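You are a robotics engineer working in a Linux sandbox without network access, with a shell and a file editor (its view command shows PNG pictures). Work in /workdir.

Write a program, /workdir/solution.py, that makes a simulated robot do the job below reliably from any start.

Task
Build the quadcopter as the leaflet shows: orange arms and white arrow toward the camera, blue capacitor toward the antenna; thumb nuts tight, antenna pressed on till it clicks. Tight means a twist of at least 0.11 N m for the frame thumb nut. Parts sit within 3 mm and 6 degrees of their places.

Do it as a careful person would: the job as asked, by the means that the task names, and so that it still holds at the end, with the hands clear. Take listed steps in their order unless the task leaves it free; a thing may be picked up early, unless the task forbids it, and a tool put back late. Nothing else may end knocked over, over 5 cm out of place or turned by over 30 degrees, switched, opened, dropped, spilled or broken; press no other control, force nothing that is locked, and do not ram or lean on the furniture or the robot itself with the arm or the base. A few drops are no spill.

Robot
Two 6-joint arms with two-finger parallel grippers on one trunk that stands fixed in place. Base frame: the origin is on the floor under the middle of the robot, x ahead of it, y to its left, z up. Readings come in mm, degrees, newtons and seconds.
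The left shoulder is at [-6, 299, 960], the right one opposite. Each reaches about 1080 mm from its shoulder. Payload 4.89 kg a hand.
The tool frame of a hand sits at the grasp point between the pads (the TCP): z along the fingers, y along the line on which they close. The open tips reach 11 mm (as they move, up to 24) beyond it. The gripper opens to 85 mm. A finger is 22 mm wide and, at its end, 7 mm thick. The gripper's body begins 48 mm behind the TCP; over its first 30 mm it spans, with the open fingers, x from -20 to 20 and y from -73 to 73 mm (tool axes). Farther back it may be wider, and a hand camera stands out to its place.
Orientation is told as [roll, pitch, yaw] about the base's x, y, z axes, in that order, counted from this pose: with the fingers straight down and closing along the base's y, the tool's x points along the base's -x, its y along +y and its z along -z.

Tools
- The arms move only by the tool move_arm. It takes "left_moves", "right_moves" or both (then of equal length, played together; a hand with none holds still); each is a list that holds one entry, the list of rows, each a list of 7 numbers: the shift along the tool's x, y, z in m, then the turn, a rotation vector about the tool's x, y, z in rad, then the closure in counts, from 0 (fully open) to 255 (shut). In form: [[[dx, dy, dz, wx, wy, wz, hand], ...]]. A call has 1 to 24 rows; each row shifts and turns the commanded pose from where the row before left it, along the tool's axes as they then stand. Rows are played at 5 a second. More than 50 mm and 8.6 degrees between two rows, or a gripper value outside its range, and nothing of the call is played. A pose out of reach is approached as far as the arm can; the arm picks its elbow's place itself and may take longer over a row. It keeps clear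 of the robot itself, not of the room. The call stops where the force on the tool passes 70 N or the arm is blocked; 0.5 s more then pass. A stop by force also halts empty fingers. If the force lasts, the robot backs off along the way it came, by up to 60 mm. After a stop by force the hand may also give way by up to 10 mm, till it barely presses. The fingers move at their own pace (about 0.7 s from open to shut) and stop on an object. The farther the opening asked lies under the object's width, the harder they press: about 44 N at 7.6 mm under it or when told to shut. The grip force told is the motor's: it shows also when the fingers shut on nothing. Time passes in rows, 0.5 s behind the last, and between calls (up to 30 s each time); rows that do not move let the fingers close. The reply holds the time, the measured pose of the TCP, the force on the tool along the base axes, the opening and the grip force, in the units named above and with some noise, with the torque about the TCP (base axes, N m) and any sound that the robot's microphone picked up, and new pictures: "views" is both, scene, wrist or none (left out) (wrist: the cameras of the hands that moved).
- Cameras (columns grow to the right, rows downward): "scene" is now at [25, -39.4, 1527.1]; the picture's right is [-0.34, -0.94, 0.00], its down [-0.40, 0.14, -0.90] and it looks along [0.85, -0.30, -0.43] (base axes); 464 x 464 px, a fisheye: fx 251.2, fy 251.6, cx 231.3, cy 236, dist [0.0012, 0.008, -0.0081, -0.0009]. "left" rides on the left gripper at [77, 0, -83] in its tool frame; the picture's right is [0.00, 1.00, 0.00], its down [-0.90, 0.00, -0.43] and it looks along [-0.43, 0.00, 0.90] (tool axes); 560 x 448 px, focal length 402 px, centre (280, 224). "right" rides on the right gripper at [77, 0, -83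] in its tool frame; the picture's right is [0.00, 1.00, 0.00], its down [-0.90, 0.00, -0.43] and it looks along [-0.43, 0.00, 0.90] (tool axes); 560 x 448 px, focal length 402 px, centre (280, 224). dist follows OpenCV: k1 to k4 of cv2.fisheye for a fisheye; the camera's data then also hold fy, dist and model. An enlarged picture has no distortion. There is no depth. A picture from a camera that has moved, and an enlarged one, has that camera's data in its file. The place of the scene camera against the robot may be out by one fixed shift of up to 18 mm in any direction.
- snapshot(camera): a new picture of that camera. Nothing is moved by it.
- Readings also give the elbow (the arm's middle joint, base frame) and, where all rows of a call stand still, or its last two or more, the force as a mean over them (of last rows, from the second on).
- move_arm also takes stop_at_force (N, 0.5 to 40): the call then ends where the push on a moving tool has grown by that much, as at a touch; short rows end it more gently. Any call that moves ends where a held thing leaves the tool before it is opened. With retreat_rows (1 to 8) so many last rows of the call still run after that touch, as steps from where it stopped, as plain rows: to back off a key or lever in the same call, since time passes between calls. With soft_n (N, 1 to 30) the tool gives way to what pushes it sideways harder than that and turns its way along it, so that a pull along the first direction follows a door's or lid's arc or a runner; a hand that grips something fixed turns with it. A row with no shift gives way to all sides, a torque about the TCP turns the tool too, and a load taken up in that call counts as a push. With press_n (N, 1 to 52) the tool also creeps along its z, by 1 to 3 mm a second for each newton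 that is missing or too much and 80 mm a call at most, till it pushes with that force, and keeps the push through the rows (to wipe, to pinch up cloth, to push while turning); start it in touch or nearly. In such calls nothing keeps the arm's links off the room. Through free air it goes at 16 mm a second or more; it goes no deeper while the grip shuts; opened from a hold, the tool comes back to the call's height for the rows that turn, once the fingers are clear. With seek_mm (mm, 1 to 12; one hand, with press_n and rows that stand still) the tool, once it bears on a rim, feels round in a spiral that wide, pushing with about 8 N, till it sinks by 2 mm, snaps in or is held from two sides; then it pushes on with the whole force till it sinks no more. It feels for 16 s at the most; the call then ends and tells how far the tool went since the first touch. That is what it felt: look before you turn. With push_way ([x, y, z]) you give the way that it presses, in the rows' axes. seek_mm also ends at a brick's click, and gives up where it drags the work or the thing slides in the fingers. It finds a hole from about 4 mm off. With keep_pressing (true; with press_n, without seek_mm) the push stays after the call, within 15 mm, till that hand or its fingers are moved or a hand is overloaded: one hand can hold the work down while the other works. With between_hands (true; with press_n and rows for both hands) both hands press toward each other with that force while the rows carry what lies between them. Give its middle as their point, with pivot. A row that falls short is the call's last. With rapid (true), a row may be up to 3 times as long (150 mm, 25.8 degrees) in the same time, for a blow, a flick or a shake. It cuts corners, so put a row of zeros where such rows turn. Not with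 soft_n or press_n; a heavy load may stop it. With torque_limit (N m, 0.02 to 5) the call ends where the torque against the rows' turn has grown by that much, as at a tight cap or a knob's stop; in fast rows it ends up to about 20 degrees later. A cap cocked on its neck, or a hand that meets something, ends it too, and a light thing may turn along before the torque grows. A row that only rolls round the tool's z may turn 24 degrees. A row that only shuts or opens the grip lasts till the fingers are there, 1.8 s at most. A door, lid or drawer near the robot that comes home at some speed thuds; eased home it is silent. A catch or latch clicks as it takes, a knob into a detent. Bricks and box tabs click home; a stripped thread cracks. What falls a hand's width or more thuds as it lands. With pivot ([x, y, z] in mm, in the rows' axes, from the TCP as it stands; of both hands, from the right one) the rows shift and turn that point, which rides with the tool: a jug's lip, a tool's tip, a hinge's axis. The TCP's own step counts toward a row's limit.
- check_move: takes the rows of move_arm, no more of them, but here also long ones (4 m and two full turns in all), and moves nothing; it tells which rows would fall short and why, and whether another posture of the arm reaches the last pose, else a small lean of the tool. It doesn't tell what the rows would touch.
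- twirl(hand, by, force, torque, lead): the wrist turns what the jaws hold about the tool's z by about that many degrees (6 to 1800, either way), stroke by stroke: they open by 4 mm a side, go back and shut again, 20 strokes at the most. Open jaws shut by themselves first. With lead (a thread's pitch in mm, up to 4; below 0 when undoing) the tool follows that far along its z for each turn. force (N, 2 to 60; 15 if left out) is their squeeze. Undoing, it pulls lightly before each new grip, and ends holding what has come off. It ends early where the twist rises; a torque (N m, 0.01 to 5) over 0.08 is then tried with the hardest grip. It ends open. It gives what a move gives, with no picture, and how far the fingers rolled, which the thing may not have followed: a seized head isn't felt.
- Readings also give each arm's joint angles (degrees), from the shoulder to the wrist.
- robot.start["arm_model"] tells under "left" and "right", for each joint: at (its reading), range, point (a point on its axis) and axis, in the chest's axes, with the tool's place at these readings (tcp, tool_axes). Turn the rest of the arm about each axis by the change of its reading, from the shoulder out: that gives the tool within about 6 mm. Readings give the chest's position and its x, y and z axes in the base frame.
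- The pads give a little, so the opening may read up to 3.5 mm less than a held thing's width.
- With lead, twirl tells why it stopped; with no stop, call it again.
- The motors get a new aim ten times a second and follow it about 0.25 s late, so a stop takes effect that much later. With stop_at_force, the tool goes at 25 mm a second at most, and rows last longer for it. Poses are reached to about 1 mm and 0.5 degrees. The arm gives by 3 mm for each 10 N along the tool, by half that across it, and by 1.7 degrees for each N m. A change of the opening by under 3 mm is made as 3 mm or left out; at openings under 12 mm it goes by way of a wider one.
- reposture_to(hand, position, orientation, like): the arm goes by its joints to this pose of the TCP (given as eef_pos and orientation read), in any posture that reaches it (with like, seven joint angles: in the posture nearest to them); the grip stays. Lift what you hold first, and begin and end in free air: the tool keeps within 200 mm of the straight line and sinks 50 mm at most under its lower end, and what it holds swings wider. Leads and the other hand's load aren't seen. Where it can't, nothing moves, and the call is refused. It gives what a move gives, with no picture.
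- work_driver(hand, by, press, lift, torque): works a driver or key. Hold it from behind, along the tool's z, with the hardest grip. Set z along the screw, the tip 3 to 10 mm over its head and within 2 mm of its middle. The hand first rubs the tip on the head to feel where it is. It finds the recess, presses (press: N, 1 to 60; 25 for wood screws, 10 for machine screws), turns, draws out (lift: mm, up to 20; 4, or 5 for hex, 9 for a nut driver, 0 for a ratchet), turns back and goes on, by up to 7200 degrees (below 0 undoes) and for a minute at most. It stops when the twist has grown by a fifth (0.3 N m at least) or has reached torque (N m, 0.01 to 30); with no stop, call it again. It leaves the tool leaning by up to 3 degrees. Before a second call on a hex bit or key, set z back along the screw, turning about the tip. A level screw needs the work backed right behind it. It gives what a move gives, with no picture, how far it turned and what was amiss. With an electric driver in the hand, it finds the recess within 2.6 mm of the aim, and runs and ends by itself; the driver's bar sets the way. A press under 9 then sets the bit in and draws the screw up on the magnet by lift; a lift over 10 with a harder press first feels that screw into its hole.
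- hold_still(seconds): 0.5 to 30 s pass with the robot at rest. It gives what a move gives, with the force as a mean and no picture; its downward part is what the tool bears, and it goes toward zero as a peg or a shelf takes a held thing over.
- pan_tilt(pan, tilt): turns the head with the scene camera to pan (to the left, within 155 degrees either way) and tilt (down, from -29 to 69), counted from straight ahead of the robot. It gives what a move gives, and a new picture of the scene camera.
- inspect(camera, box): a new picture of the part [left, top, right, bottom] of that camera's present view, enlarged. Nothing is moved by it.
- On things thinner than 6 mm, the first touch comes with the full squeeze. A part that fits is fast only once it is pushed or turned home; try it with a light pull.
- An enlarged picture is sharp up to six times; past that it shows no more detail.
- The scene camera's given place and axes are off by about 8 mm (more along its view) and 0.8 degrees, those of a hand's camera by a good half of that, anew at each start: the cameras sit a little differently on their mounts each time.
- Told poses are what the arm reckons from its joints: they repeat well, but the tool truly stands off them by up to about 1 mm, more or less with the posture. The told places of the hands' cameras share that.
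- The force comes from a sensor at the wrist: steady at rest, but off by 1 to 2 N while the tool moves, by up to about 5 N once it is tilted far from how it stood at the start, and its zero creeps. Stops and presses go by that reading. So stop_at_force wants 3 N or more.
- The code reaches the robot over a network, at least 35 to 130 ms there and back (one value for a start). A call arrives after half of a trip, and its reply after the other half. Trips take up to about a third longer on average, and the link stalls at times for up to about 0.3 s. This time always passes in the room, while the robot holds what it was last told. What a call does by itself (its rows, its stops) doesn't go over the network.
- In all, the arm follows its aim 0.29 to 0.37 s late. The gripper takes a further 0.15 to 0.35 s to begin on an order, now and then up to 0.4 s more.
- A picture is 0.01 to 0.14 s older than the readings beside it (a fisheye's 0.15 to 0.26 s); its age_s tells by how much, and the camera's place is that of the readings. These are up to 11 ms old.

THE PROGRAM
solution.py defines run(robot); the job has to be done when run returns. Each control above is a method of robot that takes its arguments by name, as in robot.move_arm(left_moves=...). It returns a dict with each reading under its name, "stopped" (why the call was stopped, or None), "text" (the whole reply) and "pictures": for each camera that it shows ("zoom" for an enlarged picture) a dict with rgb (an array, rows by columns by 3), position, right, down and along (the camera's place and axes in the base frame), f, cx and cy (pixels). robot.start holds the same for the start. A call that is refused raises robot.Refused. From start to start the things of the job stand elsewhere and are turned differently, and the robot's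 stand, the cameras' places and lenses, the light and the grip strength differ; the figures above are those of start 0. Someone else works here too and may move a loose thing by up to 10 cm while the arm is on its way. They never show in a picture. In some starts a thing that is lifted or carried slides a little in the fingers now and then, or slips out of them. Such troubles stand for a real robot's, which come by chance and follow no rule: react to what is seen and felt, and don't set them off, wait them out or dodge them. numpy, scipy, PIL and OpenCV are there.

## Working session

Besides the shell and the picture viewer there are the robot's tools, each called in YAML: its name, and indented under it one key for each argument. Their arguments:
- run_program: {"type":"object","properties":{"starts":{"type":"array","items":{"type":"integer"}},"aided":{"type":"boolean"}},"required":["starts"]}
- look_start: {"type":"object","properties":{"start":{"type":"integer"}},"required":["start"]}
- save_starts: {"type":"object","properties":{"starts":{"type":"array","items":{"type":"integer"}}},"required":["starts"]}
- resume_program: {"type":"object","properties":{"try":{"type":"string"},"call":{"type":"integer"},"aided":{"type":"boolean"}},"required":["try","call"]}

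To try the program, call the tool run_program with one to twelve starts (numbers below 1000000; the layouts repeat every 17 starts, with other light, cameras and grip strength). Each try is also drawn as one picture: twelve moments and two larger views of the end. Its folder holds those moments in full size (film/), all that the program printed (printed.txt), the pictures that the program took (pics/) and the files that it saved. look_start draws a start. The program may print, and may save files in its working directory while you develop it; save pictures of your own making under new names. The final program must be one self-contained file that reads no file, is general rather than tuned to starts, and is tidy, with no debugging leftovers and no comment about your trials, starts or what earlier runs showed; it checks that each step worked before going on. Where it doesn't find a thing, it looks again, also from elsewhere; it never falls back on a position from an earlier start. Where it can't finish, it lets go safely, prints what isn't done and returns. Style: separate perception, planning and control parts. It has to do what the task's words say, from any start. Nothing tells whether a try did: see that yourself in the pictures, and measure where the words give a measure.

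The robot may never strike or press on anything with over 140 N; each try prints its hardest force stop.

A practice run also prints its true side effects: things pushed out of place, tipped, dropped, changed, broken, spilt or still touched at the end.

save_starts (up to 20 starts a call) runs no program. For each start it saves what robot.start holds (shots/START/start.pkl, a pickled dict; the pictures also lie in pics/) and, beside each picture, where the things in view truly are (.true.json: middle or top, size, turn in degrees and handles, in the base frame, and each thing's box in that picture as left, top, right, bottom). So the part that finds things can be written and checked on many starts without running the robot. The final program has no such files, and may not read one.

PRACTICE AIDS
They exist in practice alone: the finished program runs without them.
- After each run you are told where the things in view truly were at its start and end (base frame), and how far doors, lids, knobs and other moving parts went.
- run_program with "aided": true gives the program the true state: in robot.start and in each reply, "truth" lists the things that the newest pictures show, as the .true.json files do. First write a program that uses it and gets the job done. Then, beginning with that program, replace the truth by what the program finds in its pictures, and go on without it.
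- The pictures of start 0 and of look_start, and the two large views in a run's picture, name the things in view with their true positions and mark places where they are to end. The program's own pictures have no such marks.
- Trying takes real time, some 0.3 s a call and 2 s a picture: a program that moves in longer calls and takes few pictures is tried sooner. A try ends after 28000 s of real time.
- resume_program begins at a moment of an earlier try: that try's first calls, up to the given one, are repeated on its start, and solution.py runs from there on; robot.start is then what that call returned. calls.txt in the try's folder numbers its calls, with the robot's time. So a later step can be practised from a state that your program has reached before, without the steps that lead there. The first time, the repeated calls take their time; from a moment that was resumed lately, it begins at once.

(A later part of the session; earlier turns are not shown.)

```bash
cd /workdir; cat src/bb_kinds.py
```

```text
class Shape:
    """Pieces that belong together."""

    def __init__(self, pieces):
        self.pieces = pieces
        self.vertices = np.vstack([piece.vertices for piece in pieces])
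        self.low, self.high = self.vertices.min(0), self.vertices.max(0)
        self.centre = (self.low + self.high) / 2
        self.radius = np.linalg.norm(self.vertices - self.centre, axis=1).max()

    @cached_property
    def skin(self):
        return thinned(np.vstack([piece.surface(1.2) for piece in self.pieces]), 0.8)

    @cached_property
    def rough_skin(self):
        return thinned(self.skin, 4.0)


@dataclass(eq=False)
class Body:
    """A shape at a pose."""
    shape: Shape
    pose: np.ndarray

    @property
    def pieces(self):
        return self.shape.pieces

    @property
    def centre(self):
        return place(self.pose, self.shape.centre)

    def at(self, new_pose):
        return Body(self.shape, new_pose)

    def vertices(self):
        return place(self.pose, self.shape.vertices)

    def crossed_by(self, origin, rays):
        """Whether any of the unit rays, given in the body's frame, comes near it."""
        offset = self.shape.centre - origin
        return bool(((rays @ offset) ** 2 >= offset @ offset - self.shape.radius ** 2).any())


# ======================================================================================================
# The kit: how each part is gripped, how it may lie, and where it goes
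# ======================================================================================================

@dataclass(eq=False)
class Grip:
    tool: np.ndarray    # the tool's pose in the part's frame
    width: float
    cost: float
    fits: bool          # whether the part can be fitted with it, or only moved


def grips(width, spots, tilts=(0, 15, 30), sides=(0, 180), frame=np.eye(4), fits=True):
    """Grips that close along the y axis of a frame on the part. Each spot is the x and z of the fingertips and
    a cost. The hand may lean by the tilts in the plane of its pads, with its camera on either side."""
    found = []
    for (x, z, cost), side, tilt in itertools.product(spots, sides, sorted({*tilts, *(-t for t in tilts)})):
        tips = frame @ shift(x, 0, z + 6 * np.sin(np.radians(abs(tilt)))) @ turn("z", side)
        tool = tips @ turn("y", tilt) @ FINGERS_DOWN @ shift(z=-fingertip(width))
        found.append(Grip(tool, width, cost + abs(tilt) / 12 + (tilt < 0) * 0.3 + (side != 0) * 0.7, fits))
    return found


class Kind(Shape):
    """A kind of part. Turns are the moves that leave it looking and fitting the same; rests are the ways in
    which it can lie on a flat floor, the proper one first; slide is how far it goes down over its pins;
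    perch is how high above the floor it may be expected, for parts that lie on ribs or on other parts;
    foot is the point about which it may rock as it lies."""

    def __init__(self, name, pieces, key_colour, grip_list=(), slide=0.0, turns=(np.eye(4),), rests=(np.eye(4),),
                 perch=0.0, foot=None):
        super().__init__(pieces)
        self.name, self.key_colour, self.grips = name, key_colour, grip_list
        self.slide, self.perch, self.foot = slide, perch, foot
        self.turns = np.array(turns)
        self.rests = [raised(rest, -place(rest, self.vertices)[:, 2].min()) for rest in rests]
        self.round = len(turns) > 2
        self.key = Shape([piece for piece in pieces if piece.colour == key_colour and piece.traced])

    def turned_like(self, frame, model):
        """Of the poses that look the same as this one, the one that is nearest to the model."""
        return min(frame @ self.turns, key=lambda option: angle_between(option, model))


HALF_TURNS = [np.eye(4), turn("z", 180)]
ROUND = [turn("z", angle) for angle in range(0, 360, 15)]
SHALLOW, STEEP = (0, 10, 20, 30), (0, 15, 30, 45)
PLATE_DEPTHS = ((-3, 0), (-1, 0.6), (0.8, 2.5))


def motor_arm(colour):
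    by_motor = [grips(28, [(0, 11, 3)], STEEP, [0], shift(*MOTOR) @ spin, fits=False) for spin in ROUND[::2]]
    by_bar = grips(12.4, [(48, -3, 0), (48, 0.8, 0.8)]) + grips(12, [(72, -2, 2.5), (24, 0.8, 2.5)])
    return Kind(f"{colour} motor arm", motor_arm_pieces(colour), colour, sum(by_motor, by_bar), slide=44,
                rests=[turn("y", -5.4), np.eye(4)], foot=(*MOTOR, -11))


BOTTOM_PLATE = Kind("bottom plate", bottom_plate_pieces(), "black", grips(58, [(0, 4, 0), (0, 7, 1)], STEEP))
ORANGE_ARM, TEAL_ARM = motor_arm("orange"), motor_arm("teal")
CLAMP_PLATE = Kind("clamp plate", clamp_plate_pieces(), "black",
                   grips(58, [(x, z, abs(x) / 12 + cost) for x in (0, 10, -10, 20, -20) for z, cost in PLATE_DEPTHS],
                         SHALLOW, [0]), slide=39, turns=HALF_TURNS, perch=9)
SPEED_CONTROLLER = Kind("speed controller", speed_controller_pieces(), "red",
                        grips(42, [(x, 1, abs(x) / 6) for x in (0, 7, -7)], SHALLOW), slide=18.5)
FLIGHT_CONTROLLER = Kind("flight controller", flight_controller_pieces(), "blue",
                         grips(39, [(x, 1, abs(x) / 6) for x in (0, 7, -7)], SHALLOW)
                         + grips(39, [(0, 1, 0.5), (0, 2.7, 1.5)], SHALLOW, frame=turn("z", 90)), slide=10.5)
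NOSE_CAMERA = Kind("nose camera", nose_camera_pieces(), "crimson",
                   grips(32, [(-1.5, 6, 0), (-1.5, 11, 0.4), (3, 11, 1)], STEEP), slide=12)
STANDOFF = Kind("standoff", standoff_pieces(), "red",
                grips(10.5, [(0, 13, 0), (0, 19, 0.8), (5, 15, 1), (-5, 15, 1)], STEEP, [0])
                + grips(10.5, [(3.3, 8, 1), (-3.3, 8, 1)], [45], [0], fits=False), slide=36.5,
                turns=ROUND + [shift(z=28) @ turn("x", 180) @ spin for spin in ROUND],
                rests=[np.eye(4), turn("y", 90)])
TOP_PLATE = Kind("top plate", top_plate_pieces(), "black",
                 grips(58, [(x, z, abs(x) / 15 + cost) for x in (0, 12, -12, 25, -25) for z, cost in PLATE_DEPTHS],
                       SHALLOW, [0]), slide=8.5, turns=HALF_TURNS, perch=9)
NUT = Kind("thumb nut", nut_pieces(), "gold",
           grips(17, [(0, 3, 0)], [0], [0])
           + grips(17, [(x, z, 0.1 + abs(x) / 6 + (z - 3) / 3) for x in (0, 4, -4, 7.5, -7.5) for z in (3, 6)],
                   (0, 12, 24, 36), [0], fits=False),
           slide=6, turns=ROUND)
ANTENNA = Kind("antenna", antenna_pieces(), "red",
               grips(17.6, [(0, 53, 0)], (0, 15), [0]) + grips(17.6, [(0, 53, 0)], (30, 45), [0], fits=False),
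               slide=8, turns=ROUND, rests=[np.eye(4), turn("y", 87.5)])

ARM_TRAY = Kind("arm tray", tray_pieces(270, [(x, -4.5, 14, 3.5, 15) for x in (-67.5, -17.5, 32.5, 82.5)]), "tray")
PLATE_TRAY = Kind("plate tray", tray_pieces(280, [(56, y, 17.5, 3.5, 13) for y in (14, -24.5)]
                                            + [(x, -106, 3.5, 20, 13) for x in (-30, 40)],
                                            [(-25.5, y) for y in (107.5, 61, 14.5, -31)]), "tray")
LEAFLET = Kind("leaflet", leaflet_pieces(), "white")

# The steps of the leaflet: each part with its seat in the bottom plate's frame.
LEAFLET_STEPS = [
    *[(ORANGE_ARM if x > 0 else TEAL_ARM, shift(x, y, 11) @ turn("z", np.sign(y) * (45 if x > 0 else 135)))
      for x, y in STUDS],
    (CLAMP_PLATE, shift(z=16)),
    (SPEED_CONTROLLER, shift(z=21.5)),
    (FLIGHT_CONTROLLER, shift(z=29.5)),
    (NOSE_CAMERA, shift(CAMERA_PINS[0][0], 0, 11)),
    *[(STANDOFF, shift(x, y, 18.5)) for x, y in STUDS],
    (TOP_PLATE, shift(z=46.5)),
    *[(NUT, shift(*STUDS[corner], 49)) for corner in (0, 2, 1, 3)],
    (ANTENNA, shift(*SOCKET, 15)),
]
KIT = Counter([BOTTOM_PLATE] + [kind for kind, _ in LEAFLET_STEPS])
FINISHED_DRONE = Shape(BOTTOM_PLATE.pieces + [p.moved(seat) for kind, seat in LEAFLET_STEPS for p in kind.pieces])
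```

```bash
cd /workdir; cat src/f_planning.py
```

```text
class Relief:
    """The heights of what stands on the bench, on a grid of 1 mm. Hands and parts come down from above."""

    CORNER = np.array([350.0, -1150.0])
    SIZE = np.array([1100, 1850])

    def __init__(self, bodies):
        self.heights = np.full(self.SIZE, TABLE_Z, np.float32)
        for body in bodies:
            points = place(body.pose, body.shape.skin)
            np.maximum.at(self.heights, self.cells(points), points[:, 2].astype(np.float32))
        self.widened = {}

    def cells(self, points):
        cells = np.clip(np.rint(points[..., :2] - self.CORNER).astype(int), 0, self.SIZE - 1)
        return cells[..., 0], cells[..., 1]

    def widened_by(self, margin):
        if margin not in self.widened:
            outline = cv2.MORPH_ELLIPSE if margin < 7 else cv2.MORPH_RECT
            self.widened[margin] = cv2.dilate(self.heights, cv2.getStructuringElement(outline, (2 * margin + 1,) * 2))
        return self.widened[margin]

    def height(self, points, margin):
        """The top of whatever lies within the margin of each point, seen from above."""
        return self.widened_by(margin)[self.cells(points)]

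    def gap(self, frames, points, margin):
        """For each frame, how far these points of it stay above everything."""
        world = place_all(frames, points)
        return (world[..., 2] - self.height(world, margin)).min(1)

    def room(self, points, above):
        """How far each point is, seen from above, from anything that is higher than that."""
        return cv2.distanceTransform(np.uint8(self.widened_by(2) <= above), cv2.DIST_L2, 5)[self.cells(points)]


@lru_cache(maxsize=None)
def hand_skin(width, play):
    """Points on the pads as they close on this width from play mm a side, and on the rest of the hand."""
    pieces = hand_pieces(min(width + 2 * play, FULLY_OPEN), width)
    return (thinned(np.vstack([piece.surface(3.0) for piece in pieces[:2]]), 2.5),
            thinned(np.vstack([piece.surface(12.0) for piece in pieces[2:]]), 12.0))


def swept_hand():
    """Points on the hand with its fingers at any opening."""
    return np.vstack(hand_skin(0, FULLY_OPEN))


GRIP_PLAYS = {5.0: 0.0, 2.5: 1.0}     # how far the pads stand off a part before they close, and the cost of each
RELEASE_PLAY = 2.5
LIFT = 70.0
RELAY_COST = 2.0


def tool_costs(kinematics, relief, tools, width, play):
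    """What it costs for the hand to come down to each of these poses; infinite where it cannot."""
    pads, rest = hand_skin(width, play)
    costs = np.full(len(tools), np.inf)
    free = np.flatnonzero((-tools[:, 2, 2] > np.cos(np.radians(55))) & kinematics.may_reach(tools))
    gaps = relief.gap(tools[free], pads, 2)
    free, gaps = free[gaps > 0.5], gaps[gaps > 0.5]
    if len(free):
        angles, reached = kinematics.solve(tools[free])
        reached &= kinematics.reaches(shift(z=LIFT) @ tools[free]) & (relief.gap(tools[free], rest, 9) > 2)
        strain = (angles[:, 5] / 170) ** 2 * 0.6 + np.maximum(40 - angles[:, kinematics.ELBOW], 0) / 25
        squeeze = np.maximum(1.5 - gaps, 0) + 1.2 * (relief.gap(tools[free], pads, 4) < 0.5)
        costs[free] = np.where(reached, strain + squeeze, np.inf)
    return costs


class Stances:
    """For each of some poses of a part and each of some grips: the cheapest way for a hand to stand there,
    with the part's pose turned so that the grip applies, and the play of the pads."""

    def __init__(self, hand, relief, kind, poses, grip_list, plays):
        self.grips = grip_list
        turned_poses = np.reshape(poses, (-1, 1, 4, 4)) @ kind.turns
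        costs = np.full((len(turned_poses), len(grip_list), len(kind.turns), len(plays)), np.inf)
        for width, (n, (play, extra)) in itertools.product({g.width for g in grip_list}, enumerate(plays.items())):
            chosen = [k for k, grip in enumerate(grip_list) if grip.width == width]
            tools = turned_poses[:, None] @ np.array([grip_list[k].tool for k in chosen])[:, None]
            flat = tool_costs(hand.kinematics, relief, tools.reshape(-1, 4, 4), width, play)
            costs[..., n][:, chosen] = flat.reshape(tools.shape[:3]) + extra
        costs = costs.reshape(*costs.shape[:2], len(kind.turns) * len(plays))
        turn_index, play_index = np.divmod(costs.argmin(2), len(plays))
        self.costs = costs.min(2)
        self.poses = turned_poses[np.arange(len(turned_poses))[:, None], turn_index]
        self.plays = np.array(list(plays))[play_index]

    def cheapest_grips(self, count=10):
        totals = self.costs[0] + [grip.cost for grip in self.grips]
        return [self.grips[k] for k in np.argsort(totals)[:count] if np.isfinite(totals[k])]


@dataclass
class Transfer:
    """One hand brings a part from start to goal without letting go. The grip applies to both poses."""
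    cost: float
    hand: object
    part: Part
    grip: Grip
    play: float
    start: np.ndarray
    goal: np.ndarray
    final: bool = False     # whether the goal is the part's seat


class Planner:
    """Plans the moves of one part, among the other things as they now lie."""

    def __init__(self, bench, part, ignoring=()):
        self.bench, self.part, self.kind = bench, part, part.kind
        self.relief = Relief(bench.bodies(but=[part, *ignoring]))
        own = Relief([part]).heights
        self.buried = ((own > TABLE_Z) & (self.relief.heights > own + 1)).sum() > 80

    def taking(self, hand, poses, grip_list):
        return Stances(hand, self.relief, self.kind, poses, grip_list, GRIP_PLAYS)

    def leaving(self, hand, poses, grip_list):
        return Stances(hand, self.relief, self.kind, poses, grip_list, {RELEASE_PLAY: 0.0})

    def transfer(self, hand, taking, leaving, extra=0.0):
        """The cheapest transfer to any of the poses of leaving, each of which may have an extra cost."""
        totals = taking.costs + leaving.costs + [grip.cost for grip in taking.grips] + np.reshape(extra, (-1, 1))
        if self.buried or not np.isfinite(totals).any():
            return None
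        i, k = np.unravel_index(totals.argmin(), totals.shape)
        return Transfer(totals[i, k], hand, self.part, taking.grips[k], taking.plays[0, k], taking.poses[0, k],
                        leaving.poses[i, k])

    def direct(self, hand, goal, grip_list):
        return self.transfer(hand, self.taking(hand, self.part.pose, grip_list), self.leaving(hand, goal, grip_list))

    def free_spots(self, hands):
        """Places where the part can stand on a flat floor, away from the drone and within easy reach of these
        hands, the best first. Each is a set of poses with different headings, with a cost."""
        others = self.bench.bodies(but=[self.part]) + [Body(FINISHED_DRONE, self.bench.site)]
        relief = Relief(others)
        grid = np.mgrid[500:1100:15, -800:400:15].reshape(2, -1).T.astype(float)
        reach = np.max([np.linalg.norm(grid - hand.kinematics.base[:2], axis=1) for hand in hands], axis=0)
        room = np.minimum(relief.room(grid, TABLE_Z + TRAY_FLOOR + 1), inset(self.bench.outline, grid) - 15)
        costs = (np.maximum(reach - 800, 0) / 60 + np.linalg.norm(grid - self.part.centre[:2], axis=1) / 400
                 + np.maximum(35 - room, 0) / 20)
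        rest = shift(*-place(self.kind.rests[0], self.kind.centre)[:2]) @ self.kind.rests[0]
        headings = np.array(ROUND[:1] if self.kind.round else ROUND) @ rest
        for k in (k for k in np.argsort(costs) if room[k] > 10):
            floor = self.bench.floor(grid[k])
            poses = shift(*grid[k], floor) @ headings
            points = place_all(poses, self.kind.rough_skin)
            free = (relief.height(points, 6).max(1) < floor + 1) & (inset(self.bench.outline, points).min(1) > 15)
            if free.any():
                yield poses[free], costs[k]

    def resting_place(self, hand, grip):
        """A free spot for the part, which the hand already holds with this grip."""
        for poses, _ in itertools.islice(self.free_spots([hand]), 200):
            leaving = self.leaving(hand, poses, [grip])
            if np.isfinite(leaving.costs).any():
                return leaving.poses[leaving.costs.argmin(), 0]
        return None

    def aside(self, hand, helpers=(), onward=lambda poses: 0.0):
        """The cheapest transfer to a free spot. Onward gives the cost of going on from poses there."""
        grip_list = self.taking(hand, self.part.pose, self.kind.grips).cheapest_grips()
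        if not grip_list:
            return None
        taking, found = self.taking(hand, self.part.pose, grip_list), []
        for poses, cost in itertools.islice(self.free_spots([hand, *helpers]), 60):
            found.append(self.transfer(hand, taking, self.leaving(hand, poses, grip_list), cost + onward(poses)))
            if sum(map(bool, found)) >= 8:
                break
        return cheapest(found)

    def toward(self, fitter, helper, goal):
        """The next transfer on the part's way to its seat: straight there, or to a spot where the fitting hand
        can get a better grip on it."""
        fitting = [grip for grip in self.kind.grips if grip.fits]
        direct = self.direct(fitter, goal, fitting)
        seat_grips = self.leaving(fitter, goal, fitting).cheapest_grips()
        if direct:
            direct.final = True
        if not seat_grips or direct and direct.cost < RELAY_COST + 1.5:
            return direct
        seating = self.leaving(fitter, goal, seat_grips).costs + [grip.cost for grip in seat_grips]

        def onward(poses):
            return (self.taking(fitter, poses, seat_grips).costs + seating).min(1) + RELAY_COST

        return cheapest([direct, self.aside(fitter, (), onward), self.aside(helper, [fitter], onward)])


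def cheapest(transfers):
    return min(filter(None, transfers), key=lambda transfer: transfer.cost + 2 * transfer.part.setbacks, default=None)


def clearing(bench, hands, parts):
    """The cheapest transfer that takes one of these parts out of the way."""
    return cheapest(Planner(bench, part).aside(hand) for part in parts for hand in hands)


def on_site(bench):
    """The loose parts that lie where the finished drone needs the room."""
    relief = Relief([Body(FINISHED_DRONE, bench.site)])
    return [part for part in bench.loose if part.kind is not BOTTOM_PLATE
            and relief.height(place(part.pose, part.kind.rough_skin), 6).max() > TABLE_Z + 1]


def next_transfer(bench, fitter, helper, kind, seat):
    """The next transfer on the way to fitting a part of this kind; what is in the way is moved first."""
    goal, strays = bench.site @ seat, on_site(bench)
    parts = [part for part in strays if part.kind is kind] or bench.of_kind(kind)
    transfer = clearing(bench, (fitter, helper), [part for part in strays if part not in parts])
    transfer = transfer or cheapest(Planner(bench, part).toward(fitter, helper, goal) for part in parts)
    for part, other in () if transfer else itertools.product(parts, bench.loose):
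        near = min(np.linalg.norm(other.centre - spot) for spot in (part.centre, goal[:3, 3])) < other.kind.radius + 90
        if near and other is not part and Planner(bench, part, [other]).toward(fitter, helper, goal):
            transfer = clearing(bench, (fitter, helper), [other])
            if transfer:
                break
    return transfer


def building_sites(bench, plate, kinematics):
    """Poses for the bottom plate at which the whole drone has room and is in easy reach, the best first."""
    outline = thinned(FINISHED_DRONE.rough_skin * (1, 1, 0), 12.0)
    seats = np.array([seat[:3, 3] for _, seat in LEAFLET_STEPS])
    grid = np.mgrid[600:1000:10, -450:0:10].reshape(2, -1).T
    poses = np.array([plate.pose] + [shift(x, y, TABLE_Z) @ spin for x, y in grid for spin in ROUND])
    reach = np.linalg.norm(place_all(poses, seats)[..., :2] - kinematics.base[:2], axis=2).max(1)
    points = place_all(poses, outline)
    room = np.minimum(Relief(bench.fixtures).room(points, TABLE_Z + 1), inset(bench.outline, points)).min(1)
    blocked = Relief([part for part in bench.loose if part is not plate]).room(points, TABLE_Z + 1).min(1)
    costs = np.maximum(reach - 740, 0) / 40 + np.maximum(30 - room, 0) / 6 + np.clip(25 - blocked, 0, 20) / 6
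    costs += np.abs((heading(poses) - heading(plate.pose) + 180) % 360 - 180) / 180
    costs[0] -= 1.0
    return [poses[k] for k in np.argsort(costs) if room[k] > 6]


def rises(relief, tools, points, lowest=TABLE_Z):
    """How far each tool pose has to be raised for these points of the tool to be well clear of everything."""
    world = place_all(np.asarray(tools), points)
    return np.maximum((np.maximum(relief.height(world, 20) + 14, lowest) - world[..., 2]).max(1), 0)


def crossing(kinematics, relief, start, goal, points, lowest):
    """Waypoints that take these points of the tool straight up, across and straight down, with a rest at each
    corner so that it is not cut."""
    route, poses = [start, *kinematics.route(start, goal)], [start]
    for a, b in zip(route, route[1:]):
        count = int(max(distance(a, b) / 36, angle_between(a, b) / 7.9)) + 1
        poses += [blend(a, b, (k + 1) / count) for k in range(count)]
    levels = np.array([frame[2, 3] for frame in poses])
    lifts = rises(relief, poses, points, lowest)
    heights = np.maximum(ndimage.maximum_filter1d((levels + lifts) * (lifts > 0), 3), levels)
    heights = np.minimum(np.maximum.accumulate(heights), np.maximum.accumulate(heights[::-1])[::-1])
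    poses = [raised(frame, lift) for frame, lift in zip(poses, heights - levels)]
    return poses[:1] * 2 * bool(lifts[:2].any()) + poses[1:] + [poses[-1], goal] * bool(lifts[-2:].any())


def vantage(kinematics, relief, tool, points, aside=0.0):
    """A clear pose at or over this one; if the arm can, so far to one side that it sees from another angle."""
    options = [tool @ shift(y=y) for y in (aside, -aside, 0)]
    lifts = rises(relief, options, points)
    options = [raised(option, lift) for option, lift in zip(options, lifts)]
    return options[int(np.argmin(lifts + (0, 0, 40) + 1000 * ~kinematics.reaches(options)))]


def viewpoint(kinematics, relief, target, span, yaw, tilt):
    """A tool pose from which the camera looks at the target over this span, tilted from straight down.
    The hand leans toward its shoulder as far as it must to get there; None if it cannot."""
    outward = unit((target - kinematics.base) * (1, 1, 0))
    camera = turn("z", yaw) @ turn("y", CAMERA_TILT - tilt) @ FINGERS_DOWN @ pose(rotation=CAMERA_MOUNT[:3, :3])
    tools = [pose(target, from_vector(np.radians(angle) * np.cross(outward, UP))) @ camera @ shift(z=-span)
             @ inverse(CAMERA_MOUNT) for angle in (0, 8, 16, 24, 32)]
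    usable = kinematics.reaches(tools) & (rises(relief, tools, swept_hand()) == 0)
    return tools[int(usable.argmax())] if usable.any() else None
```

```bash
cd /workdir; cat src/g_control.py src/h_looking.py
```

```text
# ======================================================================================================
# Control
# ======================================================================================================

MAX_ROWS = 24
SHUT = 255
STILL = np.eye(4)


@dataclass
class Load:
    """A part in a hand."""
    part: Part
    grip: Grip
    in_hand: np.ndarray     # the part's pose in the tool frame

    def tool_for(self, part_pose):
        return part_pose @ inverse(self.in_hand)


class Hand:
    """One arm with its gripper and its camera."""

    def __init__(self, robot, side):
        self.robot, self.side = robot, side
        chest = pose(robot.start["chest position"], np.array(robot.start["chest axes"]).T)
        self.kinematics = Kinematics(robot.start["arm_model"][side], chest)
        self.eye = Eye()
        self.offset = np.zeros(3)   # of the tool as the camera's data tell it, from the tool's own reading
        self.load = None
        self.closure = 0
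        self.read(robot.start)
        self.aim = self.pose

    def read(self, reply):
        rotation = Rotation.from_euler("xyz", reply[f"{self.side}_orientation"], degrees=True).as_matrix()
        self.pose = pose(self.offset + reply[f"{self.side}_eef_pos"], rotation) @ FINGERS_DOWN
        self.opening = reply[f"{self.side}_gripper_width"]
        self.force = np.array(reply[f"{self.side}_force"])
        self.twist = reply[f"{self.side}_wrist_torque"][2]
        self.roll = reply[f"{self.side}_joint angles"][-1]
        self.heard = reply.get("heard") or ""
        return reply

    # ---- Moving ----

    def row(self, step):
        return [*map(float, step[:3, 3] / 1000), *map(float, to_vector(step)), self.closure]

    def rows_rolling_to(self, roll):
        count = int(abs(roll - self.roll) / 23.5) + 1
        return [self.row(turn("z", (roll - self.roll) / count))] * count

    def play(self, rows, **options):
        """Plays the rows; tells why they were cut short, or None."""
        for first in range(0, len(rows), MAX_ROWS):
            moves = {f"{self.side}_moves": [rows[first:first + MAX_ROWS]]}
            reply = self.read(self.robot.move_arm(**moves, **options))
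            if reply["stopped"]:
                self.aim = self.pose
                return reply["stopped"]
        return None

    def follow(self, waypoints, stride=45.0, pause=0, **options):
        """Moves through the poses in rows no longer than stride; tells why it stopped, or None."""
        rows, previous = [], self.aim
        for waypoint in waypoints:
            count = int(max(distance(previous, waypoint) / stride, angle_between(previous, waypoint) / 8)) + 1
            poses = [blend(previous, waypoint, k / count) for k in range(count + 1)]
            rows += [self.row(inverse(a) @ b) for a, b in zip(poses, poses[1:])]
            previous = waypoint
        self.aim = previous
        return self.play(rows + [self.row(STILL)] * pause, **options)

    def on_target(self):
        return distance(self.aim, self.pose) < 4 and angle_between(self.aim, self.pose) < 2

    def move(self, waypoints, stride=45.0):
        """Moves through free air and comes to rest. The next move makes up for most of what this one missed."""
        stopped = self.follow(waypoints, stride, pause=2)
        if not stopped and not self.on_target():
            self.wait()
        if not stopped and not self.on_target():
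            self.aim = self.pose
            stopped = self.follow(waypoints[-1:], stride, pause=2)
        if stopped or not self.on_target():
            self.aim = self.pose
            raise Trouble(f"the {self.side} arm did not get there ({stopped or 'out of reach'})")
        self.aim = blend(self.aim, self.pose, 0.6)

    def line_up(self, goal, point, tolerance=0.45):
        """Comes down to the goal again and again, till this point of the tool stands right above its place.
        The joints stick too much for small sideways steps."""
        for attempt in range(6):
            self.move([raised(goal, 2), goal])
            miss = (place(self.pose, point) - place(goal, point))[:2]
            if np.linalg.norm(miss) < tolerance:
                break
        log("   lined up", attempt, miss.round(2))  #dev

    def feel(self, goal, stride, force):
        """Moves toward the goal till something is touched; tells whether something was."""
        stopped = self.follow([goal], stride, stop_at_force=force)
        self.check_load()
        return stopped is not None

    def wait(self, seconds=0.5):
        self.read(self.robot.hold_still(seconds=seconds))

    # ---- Gripping ----

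    def aim_fingers(self, opening):
        self.closure = int(np.clip(round(SHUT * (1 - opening / FULLY_OPEN)), 0, SHUT))

    def set_opening(self, opening):
        self.aim_fingers(opening)
        self.play([self.row(STILL)])

    def grips(self, width):
        """Whether the fingers have stopped on something about this wide."""
        return self.closure == SHUT and abs(self.opening - width) < 3.5

    def check_load(self):
        if self.load and not self.grips(self.load.grip.width):
            raise Trouble(f"the {self.load.part.kind.name} has left the fingers")

    def note_load(self):
        """Takes over a new measurement of the held part."""
        self.load.in_hand = inverse(self.pose) @ self.load.part.pose

    def skin(self):
        """Points on the hand and on what it holds, in the tool frame."""
        if not self.load:
            return swept_hand()
        return np.vstack([*hand_skin(self.load.grip.width, 0), place(self.load.in_hand, self.load.part.kind.rough_skin)])

    # ---- Taking pictures ----

    def view_from(self, picture):
        """Makes a view of the picture, and brings the tool's pose in line with the camera's told place."""
        view = View(picture, self.eye, None)
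        gap = view.told[:3, 3] - (self.pose @ CAMERA_MOUNT)[:3, 3]
        self.offset, self.pose, self.aim = self.offset + gap, shift(*gap) @ self.pose, shift(*gap) @ self.aim
        view.hand = Body(Shape(hand_pieces(self.opening)[:4]), self.pose)
        if self.load:
            self.load.part.pose = self.pose @ self.load.in_hand
        view.call, view.opening = self.robot.n, self.opening  #dev
        return view

    def wide_view(self):
        return self.view_from(self.robot.snapshot(camera=self.side)["pictures"][self.side])

    def close_view(self, points=(), border=20):
        """An enlarged picture of the part of the camera's view that holds these points and the load."""
        held = place(self.pose @ self.load.in_hand, self.load.part.kind.vertices) if self.load else []
        local = place(inverse(self.pose @ CAMERA_MOUNT @ self.eye.error), [*points, *held])
        pixels = np.clip(PICTURE / 2 + FOCAL * local[:, :2] / np.maximum(local[:, 2:], 1), 0, PICTURE)
        low, high = pixels.min(0) - border, pixels.max(0) + border
        size = PICTURE * np.clip(((high - low) / PICTURE).max(), 0.2, 1.0)
        corner = np.clip((low + high - size) / 2, 0, PICTURE - size)
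        window = [int(round(value)) for value in (*corner, *(corner + size))]
        return self.view_from(self.robot.inspect(camera=self.side, box=window)["pictures"]["zoom"])


PARKED = {"left": shift(500, 420, 1020) @ FINGERS_DOWN, "right": shift(500, -520, 1020) @ FINGERS_DOWN}


class Arms:
    """Both hands, which take turns over the bench."""

    def __init__(self, robot, bench):
        self.bench = bench
        self.hands = self.left, self.right = Hand(robot, "left"), Hand(robot, "right")

    def relief(self):
        return Relief(self.bench.bodies())

    def cross(self, hand, goal, relief):
        lowest = TABLE_Z + (40 if hand.load else 88)
        hand.move(crossing(hand.kinematics, relief, hand.aim, goal, hand.skin(), lowest))
        hand.check_load()

    def park(self, hand, relief):
        if distance(hand.pose, PARKED[hand.side]) > 10:
            self.cross(hand, PARKED[hand.side], relief)

    def travel(self, hand, goal, aside=0.0):
        """Brings the hand to a clear pose at or over the goal, with the other hand out of the way."""
        relief = self.relief()
        self.park(self.left if hand is self.right else self.right, relief)
        self.cross(hand, vantage(hand.kinematics, relief, goal, hand.skin(), aside), relief)


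SWEEP = {"left": [(730, 210), (940, 210), (940, 10), (730, 10)],
         "right": [(730, -220), (940, -220), (940, -440), (730, -440), (730, -660), (940, -660)]}
SWEEP_YAWS = (0, 50, -50)
CALIBRATION_VIEWS = [(230, 0, 25), (220, 25, 20), (200, 60, 25), (200, 105, 20), (350, 20, 5), (300, -25, 40),
                     (185, -60, 25), (200, -105, 20)]     # span, yaw, tilt


class Scout:
    """Takes the hands' cameras to where they see what is needed."""

    def __init__(self, arms):
        self.arms, self.bench = arms, arms.bench
        self.yaws = itertools.cycle(SWEEP_YAWS)

    def aim_camera(self, hand, target, span, yaw, tilt):
        """Tells whether the hand could get to such a view of the target."""
        tool = viewpoint(hand.kinematics, self.arms.relief(), np.asarray(target, float), span, yaw, tilt)
        if tool is not None:
            self.arms.travel(hand, tool)
        return tool is not None

    def sweep(self):
        """Views of the whole bench, each time from another direction."""
        yaw, views = next(self.yaws), []
        for hand in self.arms.hands:
            hand.set_opening(FULLY_OPEN)
            for spot in SWEEP[hand.side]:
                if any(self.aim_camera(hand, (*spot, TABLE_Z), 410, angle, 10) for angle in (yaw, 0)):
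                    views.append(hand.wide_view())
        return views

    def survey(self):
        """Maps the bench and calibrates both cameras."""
        views = self.sweep()
        for hand in self.arms.hands:
            hand.eye.gains = colour_gains([view.raw for view in views if view.eye is hand.eye])
        self.bench.map_out(views)
        self.bench.review(views, (*MOTOR_ARMS, BOTTOM_PLATE))
        plates, motor_arms = self.bench.of_kind(BOTTOM_PLATE), self.bench.of_kind(*MOTOR_ARMS)
        if not plates or not motor_arms:
            raise Trouble("the bottom plate and the motor arms are not all in sight")
        middle = np.mean([part.centre for part in motor_arms], axis=0) - (40, 0, 0)
        self.calibrate(self.arms.right, plates[0])
        self.calibrate(self.arms.left, min(motor_arms, key=lambda part: np.linalg.norm(part.centre - middle)))
        self.bench.map_out(views)
        self.bench.review(views)
        return True

    def calibrate(self, hand, part):
        """Learns how the camera sits on its mount, by looking at a part from all round."""
        hand.eye.error, views, support = np.eye(4), [], 0.0
        for span, yaw, tilt in CALIBRATION_VIEWS:
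            if self.aim_camera(hand, part.centre, span, yaw, tilt):
                views.append(hand.close_view(part.vertices(), 30))
                support = self.bench.calibrate(part, views)
        show("cal", views, [part])  #dev
        if len(views) < 5 or support < 0.65:
            raise Trouble(f"the {hand.side} camera could not be calibrated")

    def look_around(self, hand, spot):
        """Looks at a place from high up, and at the whole bench if a part is still missing."""
        hand.set_opening(FULLY_OPEN)
        if self.aim_camera(hand, (*spot[:2], TABLE_Z), 300, 0, 10):
            self.bench.review([hand.wide_view()])
        if self.bench.missing():
            self.bench.review(self.sweep())

    def find(self, kind):
        """Makes sure that a loose part of this kind is known."""
        for _ in SWEEP_YAWS:
            if not self.bench.of_kind(kind):
                self.bench.review(self.sweep())
        if not self.bench.of_kind(kind):
            raise Impasse(f"no {kind.name} is to be seen")

    def examine(self, hand, part, grip):
        """Measures a part and its neighbours from over the grip; tells whether the part lay as expected."""
        bench, expected = self.bench, part.pose
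        self.arms.travel(hand, raised(part.pose @ grip.tool, LIFT), aside=50)
        hand.set_opening(FULLY_OPEN)
        wide = hand.wide_view()
        bench.review([wide])
        if part not in bench.loose:
            if bench.missing()[part.kind]:
                self.look_around(hand, part.centre)
            return False
        if distance(part.pose, expected) > 15 or angle_between(part.pose, expected) > 15:
            return False
        views = [hand.close_view(part.vertices(), 40)]
        self.arms.travel(hand, raised(part.pose @ grip.tool, 55))
        views.append(hand.close_view(part.vertices(), 30))
        for other in bench.loose:
            if other is not part and np.linalg.norm(other.centre - part.centre) < other.kind.radius + 50:
                fit = bench.measure(other, [wide, views[-1]])
                other.pose = fit.pose if fit.support > GOOD_FIT and fit.length > 40 else other.pose
        fit = bench.identify(part, views)
        log("examined", part.kind.name, fmt(fit.pose), fit.support, fit.length)  #dev
        show("take", views, [part.at(fit.pose)], bench.bodies(but=[part]))  #dev
        if fit.support < FAIR_FIT:
            bench.loose.remove(part)
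            raise Trouble(f"the {part.kind.name} does not look as it should")
        part.pose = part.kind.turned_like(fit.pose, expected)
        return True

    def inspect_drone(self):
        """The fitted parts that two views from opposite sides do not show in their places."""
        hand, views = self.arms.right, []
        hand.set_opening(FULLY_OPEN)
        for yaw in (70, -70):
            if self.aim_camera(hand, self.bench.drone().centre, 300, yaw, 30):
                views.append(hand.wide_view())
                self.bench.measure_drone(views[-1])
        return self.bench.out_of_place(views)
```

```bash
cd /workdir; cat src/i_handling.py src/j_job.py
```

```text
NUDGES = (0, 0, 1, -1, 2, -2)   # along the tool's x, the way in which a single view is least sure
THREAD_PITCH = 0.7
NUT_START = 5.2                 # a nut that stops no higher than this over its seat has met the thread
TIGHT, TIGHT_ENOUGH = 0.19, 0.14    # N m
GIVE = 0.3                      # mm for each newton that the arm pushes with


class Handler:
    """Picks parts up, sets them down and fits them."""

    def __init__(self, arms, scout):
        self.arms, self.scout, self.bench = arms, scout, arms.bench

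    def take(self, transfer):
        """Picks the part up, if it lies as the plan needs it; tells whether it did."""
        hand, grip, part = transfer.hand, transfer.grip, transfer.part
        part.pose = transfer.start
        if not self.scout.examine(hand, part, grip):
            return False
        tool, relief = part.pose @ grip.tool, Relief(self.bench.bodies(but=[part]))
        if np.isinf(tool_costs(hand.kinematics, relief, tool[None], grip.width, transfer.play)[0]):
            return False
        if np.linalg.norm((tool - hand.aim)[:2, 3]) > 2 or angle_between(tool, hand.aim) > 3:
            self.arms.travel(hand, raised(tool, 55))
        hand.set_opening(grip.width + 2 * transfer.play)
        touched = hand.feel(tool, 5, 4)
        log(" down", touched, fmte(inverse(tool) @ hand.pose), hand.force)  #dev
        if distance(hand.pose, tool) > 2.5:
            raise Trouble(f"the fingers met something beside the {part.kind.name}")
        hand.set_opening(0)
        log(" shut", hand.opening, fmte(inverse(tool) @ hand.pose), hand.force)  #dev
        if not hand.grips(grip.width):
            hand.set_opening(max(hand.opening, grip.width) + 2 * RELEASE_PLAY)
            raise Trouble(f"the fingers did not close on the {part.kind.name}")
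        hand.load = Load(part, grip, inverse(hand.pose) @ part.pose)
        hand.load.in_hand[1, 3] = inverse(grip.tool)[1, 3]
        self.bench.loose.remove(part)
        self.bench.held.append(part)
        hand.move([raised(hand.aim, 30)], 15)
        self.measure_load(hand, hand.close_view())
        return True

    def measure_load(self, hand, view):
        hand.check_load()
        self.bench.measure_held(hand.load.part, view)
        hand.note_load()

    def let_go(self, hand):
        """Opens the fingers and lifts them off."""
        load, hand.load = hand.load, None
        load.part.pose = hand.pose @ load.in_hand
        self.bench.held.remove(load.part)
        self.bench.loose.append(load.part)
        hand.set_opening(load.grip.width + 2 * RELEASE_PLAY)
        hand.move([raised(hand.aim, 45)], 12)

    def lower_and_let_go(self, hand, tool):
        touched = hand.feel(raised(tool, 3), 4, 3) or hand.feel(raised(tool, -5), 1, 3)
        log(" set", touched, fmte(inverse(tool) @ hand.pose), hand.force)  #dev
        self.let_go(hand)

    def set_down(self, hand, goal):
        """Sets the held part down at the goal, once a look has shown that the place is still free."""
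        part = hand.load.part
        self.arms.travel(hand, raised(hand.load.tool_for(goal), 40))
        view = hand.wide_view()
        self.measure_load(hand, view)
        self.bench.review([view])
        points = place(goal, part.kind.rough_skin)
        if Relief(self.bench.loose).height(points, 3).max() > TABLE_Z + 1:
            raise Trouble(f"something lies where the {part.kind.name} was to go")
        hand.move([raised(hand.load.tool_for(goal), hand.aim[2, 3] - hand.load.tool_for(goal)[2, 3])])
        self.lower_and_let_go(hand, hand.load.tool_for(goal))

    def empty(self, hand):
        """Sets down what the hand still holds, and forgets a part that it has lost."""
        load = hand.load
        if load:
            hand.wait()
        if load and hand.opening < 2:
            hand.load = None
            self.bench.held.remove(load.part)
        elif load:
            load.grip = Grip(load.grip.tool, hand.opening, 0, False)
            goal = Planner(self.bench, load.part).resting_place(hand, load.grip)
            if goal is None:
                raise Impasse(f"there is no room to set the {load.part.kind.name} down")
            self.arms.travel(hand, raised(goal @ load.grip.tool, 25))
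            self.lower_and_let_go(hand, goal @ load.grip.tool)

    def insert(self, hand, seat):
        """Slides the held part down over its pins; tells how high over its seat it has come to rest."""
        bench, load = self.bench, hand.load
        kind = load.part.kind

        def tool_at(level):
            return raised(load.tool_for(levelled(bench.site) @ seat), level)

        above = max(kind.slide + 4, STUD_TOP + 8 - seat[2, 3]) + 25
        self.arms.travel(hand, tool_at(above), aside=65)
        view = hand.close_view(place(bench.site, BOTTOM_PLATE.vertices))
        bench.measure_drone(view)
        self.measure_load(hand, view)
        self.arms.travel(hand, tool_at(above))
        if hand.feel(tool_at(kind.slide + 6), 5, 5):
            raise Trouble(f"the {kind.name} met something on the way to its pins")
        height = kind.slide
        for attempt, nudge in enumerate(NUDGES):
            hand.move([tool_at(height + 3)])
            view = hand.close_view(place(bench.site @ seat, kind.vertices), 50)
            if attempt:
                bench.measure_drone(view)
                self.measure_load(hand, view)
            bench.measure_together(load.part, view)
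            hand.note_load()
            sideways = nudge * unit(hand.pose[:3, 0] * (1, 1, 0))
            hand.line_up(shift(*sideways) @ tool_at(height + 1.5), load.in_hand[:3, 3])
            for level, stride in ((height - 3, 1), (2.5, 3), (-5, 1)):
                touched = level < height and hand.feel(shift(*sideways) @ tool_at(level), stride, 5 + attempt)
                if touched:
                    break
            height = hand.pose[2, 3] - tool_at(0)[2, 3]
            log(" insert", kind.name, attempt, touched, "at", height, fmte(inverse(bench.site @ seat) @ hand.pose @ load.in_hand), hand.force)  #dev
            if height < (NUT_START if kind is NUT else 2.2):
                return height
        if height < kind.slide - 3:
            return height
        raise Trouble(f"the {kind.name} does not go onto its pins")

    def regrip(self, hand, level, roll):
        """Lets go of a nut, rolls back, and grips it again with the TCP at this height."""
        rows = [hand.row(shift(z=-1.5))]
        hand.aim_fingers(25)
        hand.play(rows + [hand.row(STILL)] + hand.rows_rolling_to(roll) + [hand.row(STILL)])
        idle_twist = hand.twist
        rows = [hand.row(shift(z=hand.pose[2, 3] - level)), hand.row(STILL)]
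        hand.aim_fingers(0)
        hand.play(rows + [hand.row(STILL)])
        hand.aim = hand.pose
        hand.check_load()
        return idle_twist

    def screw_down(self, hand, seat, height):
        """Runs the held nut down its stud stroke by stroke, then tightens it in small steps. The hand presses
        down while it turns, so that the drone does not turn along."""
        level = TABLE_Z + seat[2, 3] + 4 + fingertip(hand.opening)
        turned, stops = 0.0, 0
        for _ in range(14):
            start = hand.roll
            stopped = hand.play([hand.row(shift(z=2.2))] + hand.rows_rolling_to(165), torque_limit=0.09)
            turned, stops = turned + hand.roll - start, stops + 1 if stopped else 0
            log("  stroke", round(turned), (stopped or "")[:70], hand.pose[2, 3] - level, hand.force, hand.twist, hand.opening)  #dev
            if stops and turned > 1800 or stops > 1:
                break
            self.regrip(hand, level + max(height - turned / 360 * THREAD_PITCH, 0), -165)
        for _ in range(3):
            idle_twist, twists = self.regrip(hand, level, min(hand.roll, 0)), [0.0]
            hand.play([hand.row(shift(z=3.5)), hand.row(STILL)])
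            while np.mean(twists[-2:]) < TIGHT and len(twists) < 20:
                hand.play([hand.row(turn("z", 3))] * 2)
                twists.append(hand.twist - idle_twist)
            log("  tighten", np.round(twists, 2), idle_twist, hand.pose[2, 3] - level, hand.force, hand.opening)  #dev
            hand.play([hand.row(shift(z=-2))])
            hand.aim = hand.pose
            if np.mean(sorted(twists)[-3:]) >= TIGHT_ENOUGH:
                return
        self.let_go(hand)
        raise Impasse("a thumb nut does not come tight")

    def press_home(self, hand):
        """Presses the held antenna straight down, a little harder each time; tells whether it has clicked."""
        idle, clicked = hand.force[2], False
        while not clicked and hand.force[2] - idle < 32 and distance(hand.aim, hand.pose) < 14:
            hand.follow([raised(hand.aim, -1.5)], 0.8, pause=1)
            clicked = bool(hand.heard)
            log("  press", hand.heard, hand.pose[2, 3], hand.force)  #dev
        hand.follow([raised(hand.aim, max(hand.force[2] - idle, 0) * GIVE)], 2)
        return clicked

    def fit(self, hand, seat):
        """Fits the held part, lets go of it and checks that it is in its place."""
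        part = hand.load.part
        height, fast = self.insert(hand, seat), True
        if part.kind is NUT:
            self.screw_down(hand, seat, height)
        elif part.kind is ANTENNA:
            fast = self.press_home(hand)
        self.let_go(hand)
        view = hand.close_view(np.vstack([place(self.bench.site @ seat, part.kind.vertices),
                                          place(self.bench.site, at_height(STUDS, 0))]), 50)
        if not self.bench.is_seated(part, seat, view) and part.kind not in (NUT, ANTENNA) or not fast:
            log("NOT SEATED")  #dev
            raise Trouble(f"the {part.kind.name} has not gone home")
        self.bench.add_to_drone(part, seat)


# ======================================================================================================
# The job
# ======================================================================================================

class Job:
    """Takes the leaflet's steps in their order, and tries again where one goes wrong."""

    def __init__(self, robot):
        self.refused = robot.Refused
        self.bench = Bench()
        self.arms = Arms(robot, self.bench)
        self.scout = Scout(self.arms)
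        self.handler = Handler(self.arms, self.scout)
        self.transfer = None
        DEV['job'] = self  #dev

    def build(self):
        self.persist(self.scout.survey, attempts=4)
        dump(self, 'survey')  #dev
        self.persist(self.place_bottom_plate)
        for kind, seat in LEAFLET_STEPS:
            log("=== step", len(self.bench.fitted), kind.name); dump(self, len(self.bench.fitted))  #dev
            self.persist(self.advance, kind, seat)
        self.persist(self.inspect)

    def persist(self, step, *arguments, attempts=14):
        """Repeats a step till it tells that it is done, and puts things straight after each trouble."""
        troubled = False
        for _ in range(attempts):
            try:
                if troubled:
                    self.recover()
                    troubled = False
                if step(*arguments):
                    return
            except (Trouble, self.refused) as trouble:
                print(f"Trying again: {trouble}.")
                log("TROUBLE", trouble)  #dev
                DEV['troubles'] = DEV.get('troubles', 0) + 1  #dev
                if DEV['troubles'] > DEV.get('limit', 7): raise Impasse("dev limit")  #dev
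                troubled = True
        raise Impasse("too many tries")

    def recover(self):
        """Empties the hand that was at work, and looks at how things lie where it stands."""
        if self.transfer:
            hand = self.transfer.hand
            spot = hand.pose[:3, 3]
            self.transfer.part.setbacks += 1
            self.handler.empty(hand)
            self.arms.travel(hand, hand.pose)
            self.scout.look_around(hand, spot)

    def carry_out(self, transfer):
        """Tells whether the transfer has fitted its part."""
        self.transfer, site = transfer, self.bench.site
        log("plan", transfer.part.kind.name, transfer.hand.side, transfer.final, transfer.cost, fmt(transfer.start), fmt(transfer.goal), "grip", fmte(inverse(FINGERS_DOWN) @ transfer.grip.tool), transfer.play)  #dev
        if not self.handler.take(transfer):
            return False
        if transfer.final:
            self.handler.fit(transfer.hand, inverse(site) @ transfer.goal)
        else:
            self.handler.set_down(transfer.hand, transfer.goal)
        return transfer.final

    def place_bottom_plate(self):
        """Brings the bottom plate to where the drone has room, unless it lies there already."""
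        bench, hand = self.bench, self.arms.right
        self.scout.find(BOTTOM_PLATE)
        plate = bench.of_kind(BOTTOM_PLATE)[-1]
        for bench.site in building_sites(bench, plate, hand.kinematics)[:20]:
            if np.allclose(bench.site, plate.pose):
                bench.add_to_drone(plate, np.eye(4))
                return True
            transfer = (clearing(bench, self.arms.hands, on_site(bench))
                        or Planner(bench, plate).direct(hand, bench.site, BOTTOM_PLATE.grips))
            if transfer:
                return self.carry_out(transfer)
        raise Impasse("the bottom plate cannot be brought to a free place")

    def advance(self, kind, seat):
        """Makes one transfer toward a step of the leaflet; tells whether the step is done."""
        self.scout.find(kind)
        transfer = next_transfer(self.bench, self.arms.right, self.arms.left, kind, seat)
        if transfer is None:
            self.bench.loose = [part for part in self.bench.loose if part.kind is not kind]
            raise Trouble(f"there is no way to grip the {kind.name}")
        return self.carry_out(transfer)

    def inspect(self):
        for part in self.scout.inspect_drone():
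            print(f"Not seen in its place: {part.kind.name}.")
        return True

    def withdraw(self):
        """Sets down what is still held and takes both hands away."""
        for hand, _ in itertools.product(self.arms.hands, range(3)):
            try:
                self.handler.empty(hand)
                self.arms.park(hand, self.arms.relief())
            except (Trouble, Impasse, self.refused) as trouble:
                print(f"While withdrawing: {trouble}.")


def run(robot):
    robot = Spy(robot)  #dev
    job = Job(robot)
    try:
        job.build()
        print("The quadcopter is built.")
    except Impasse as impasse:
        steps = [BOTTOM_PLATE] + [kind for kind, _ in LEAFLET_STEPS]
        print(f"Stopped: {impasse}. Not fitted:", ", ".join(kind.name for kind in steps[len(job.bench.fitted):]))
    job.withdraw()
```

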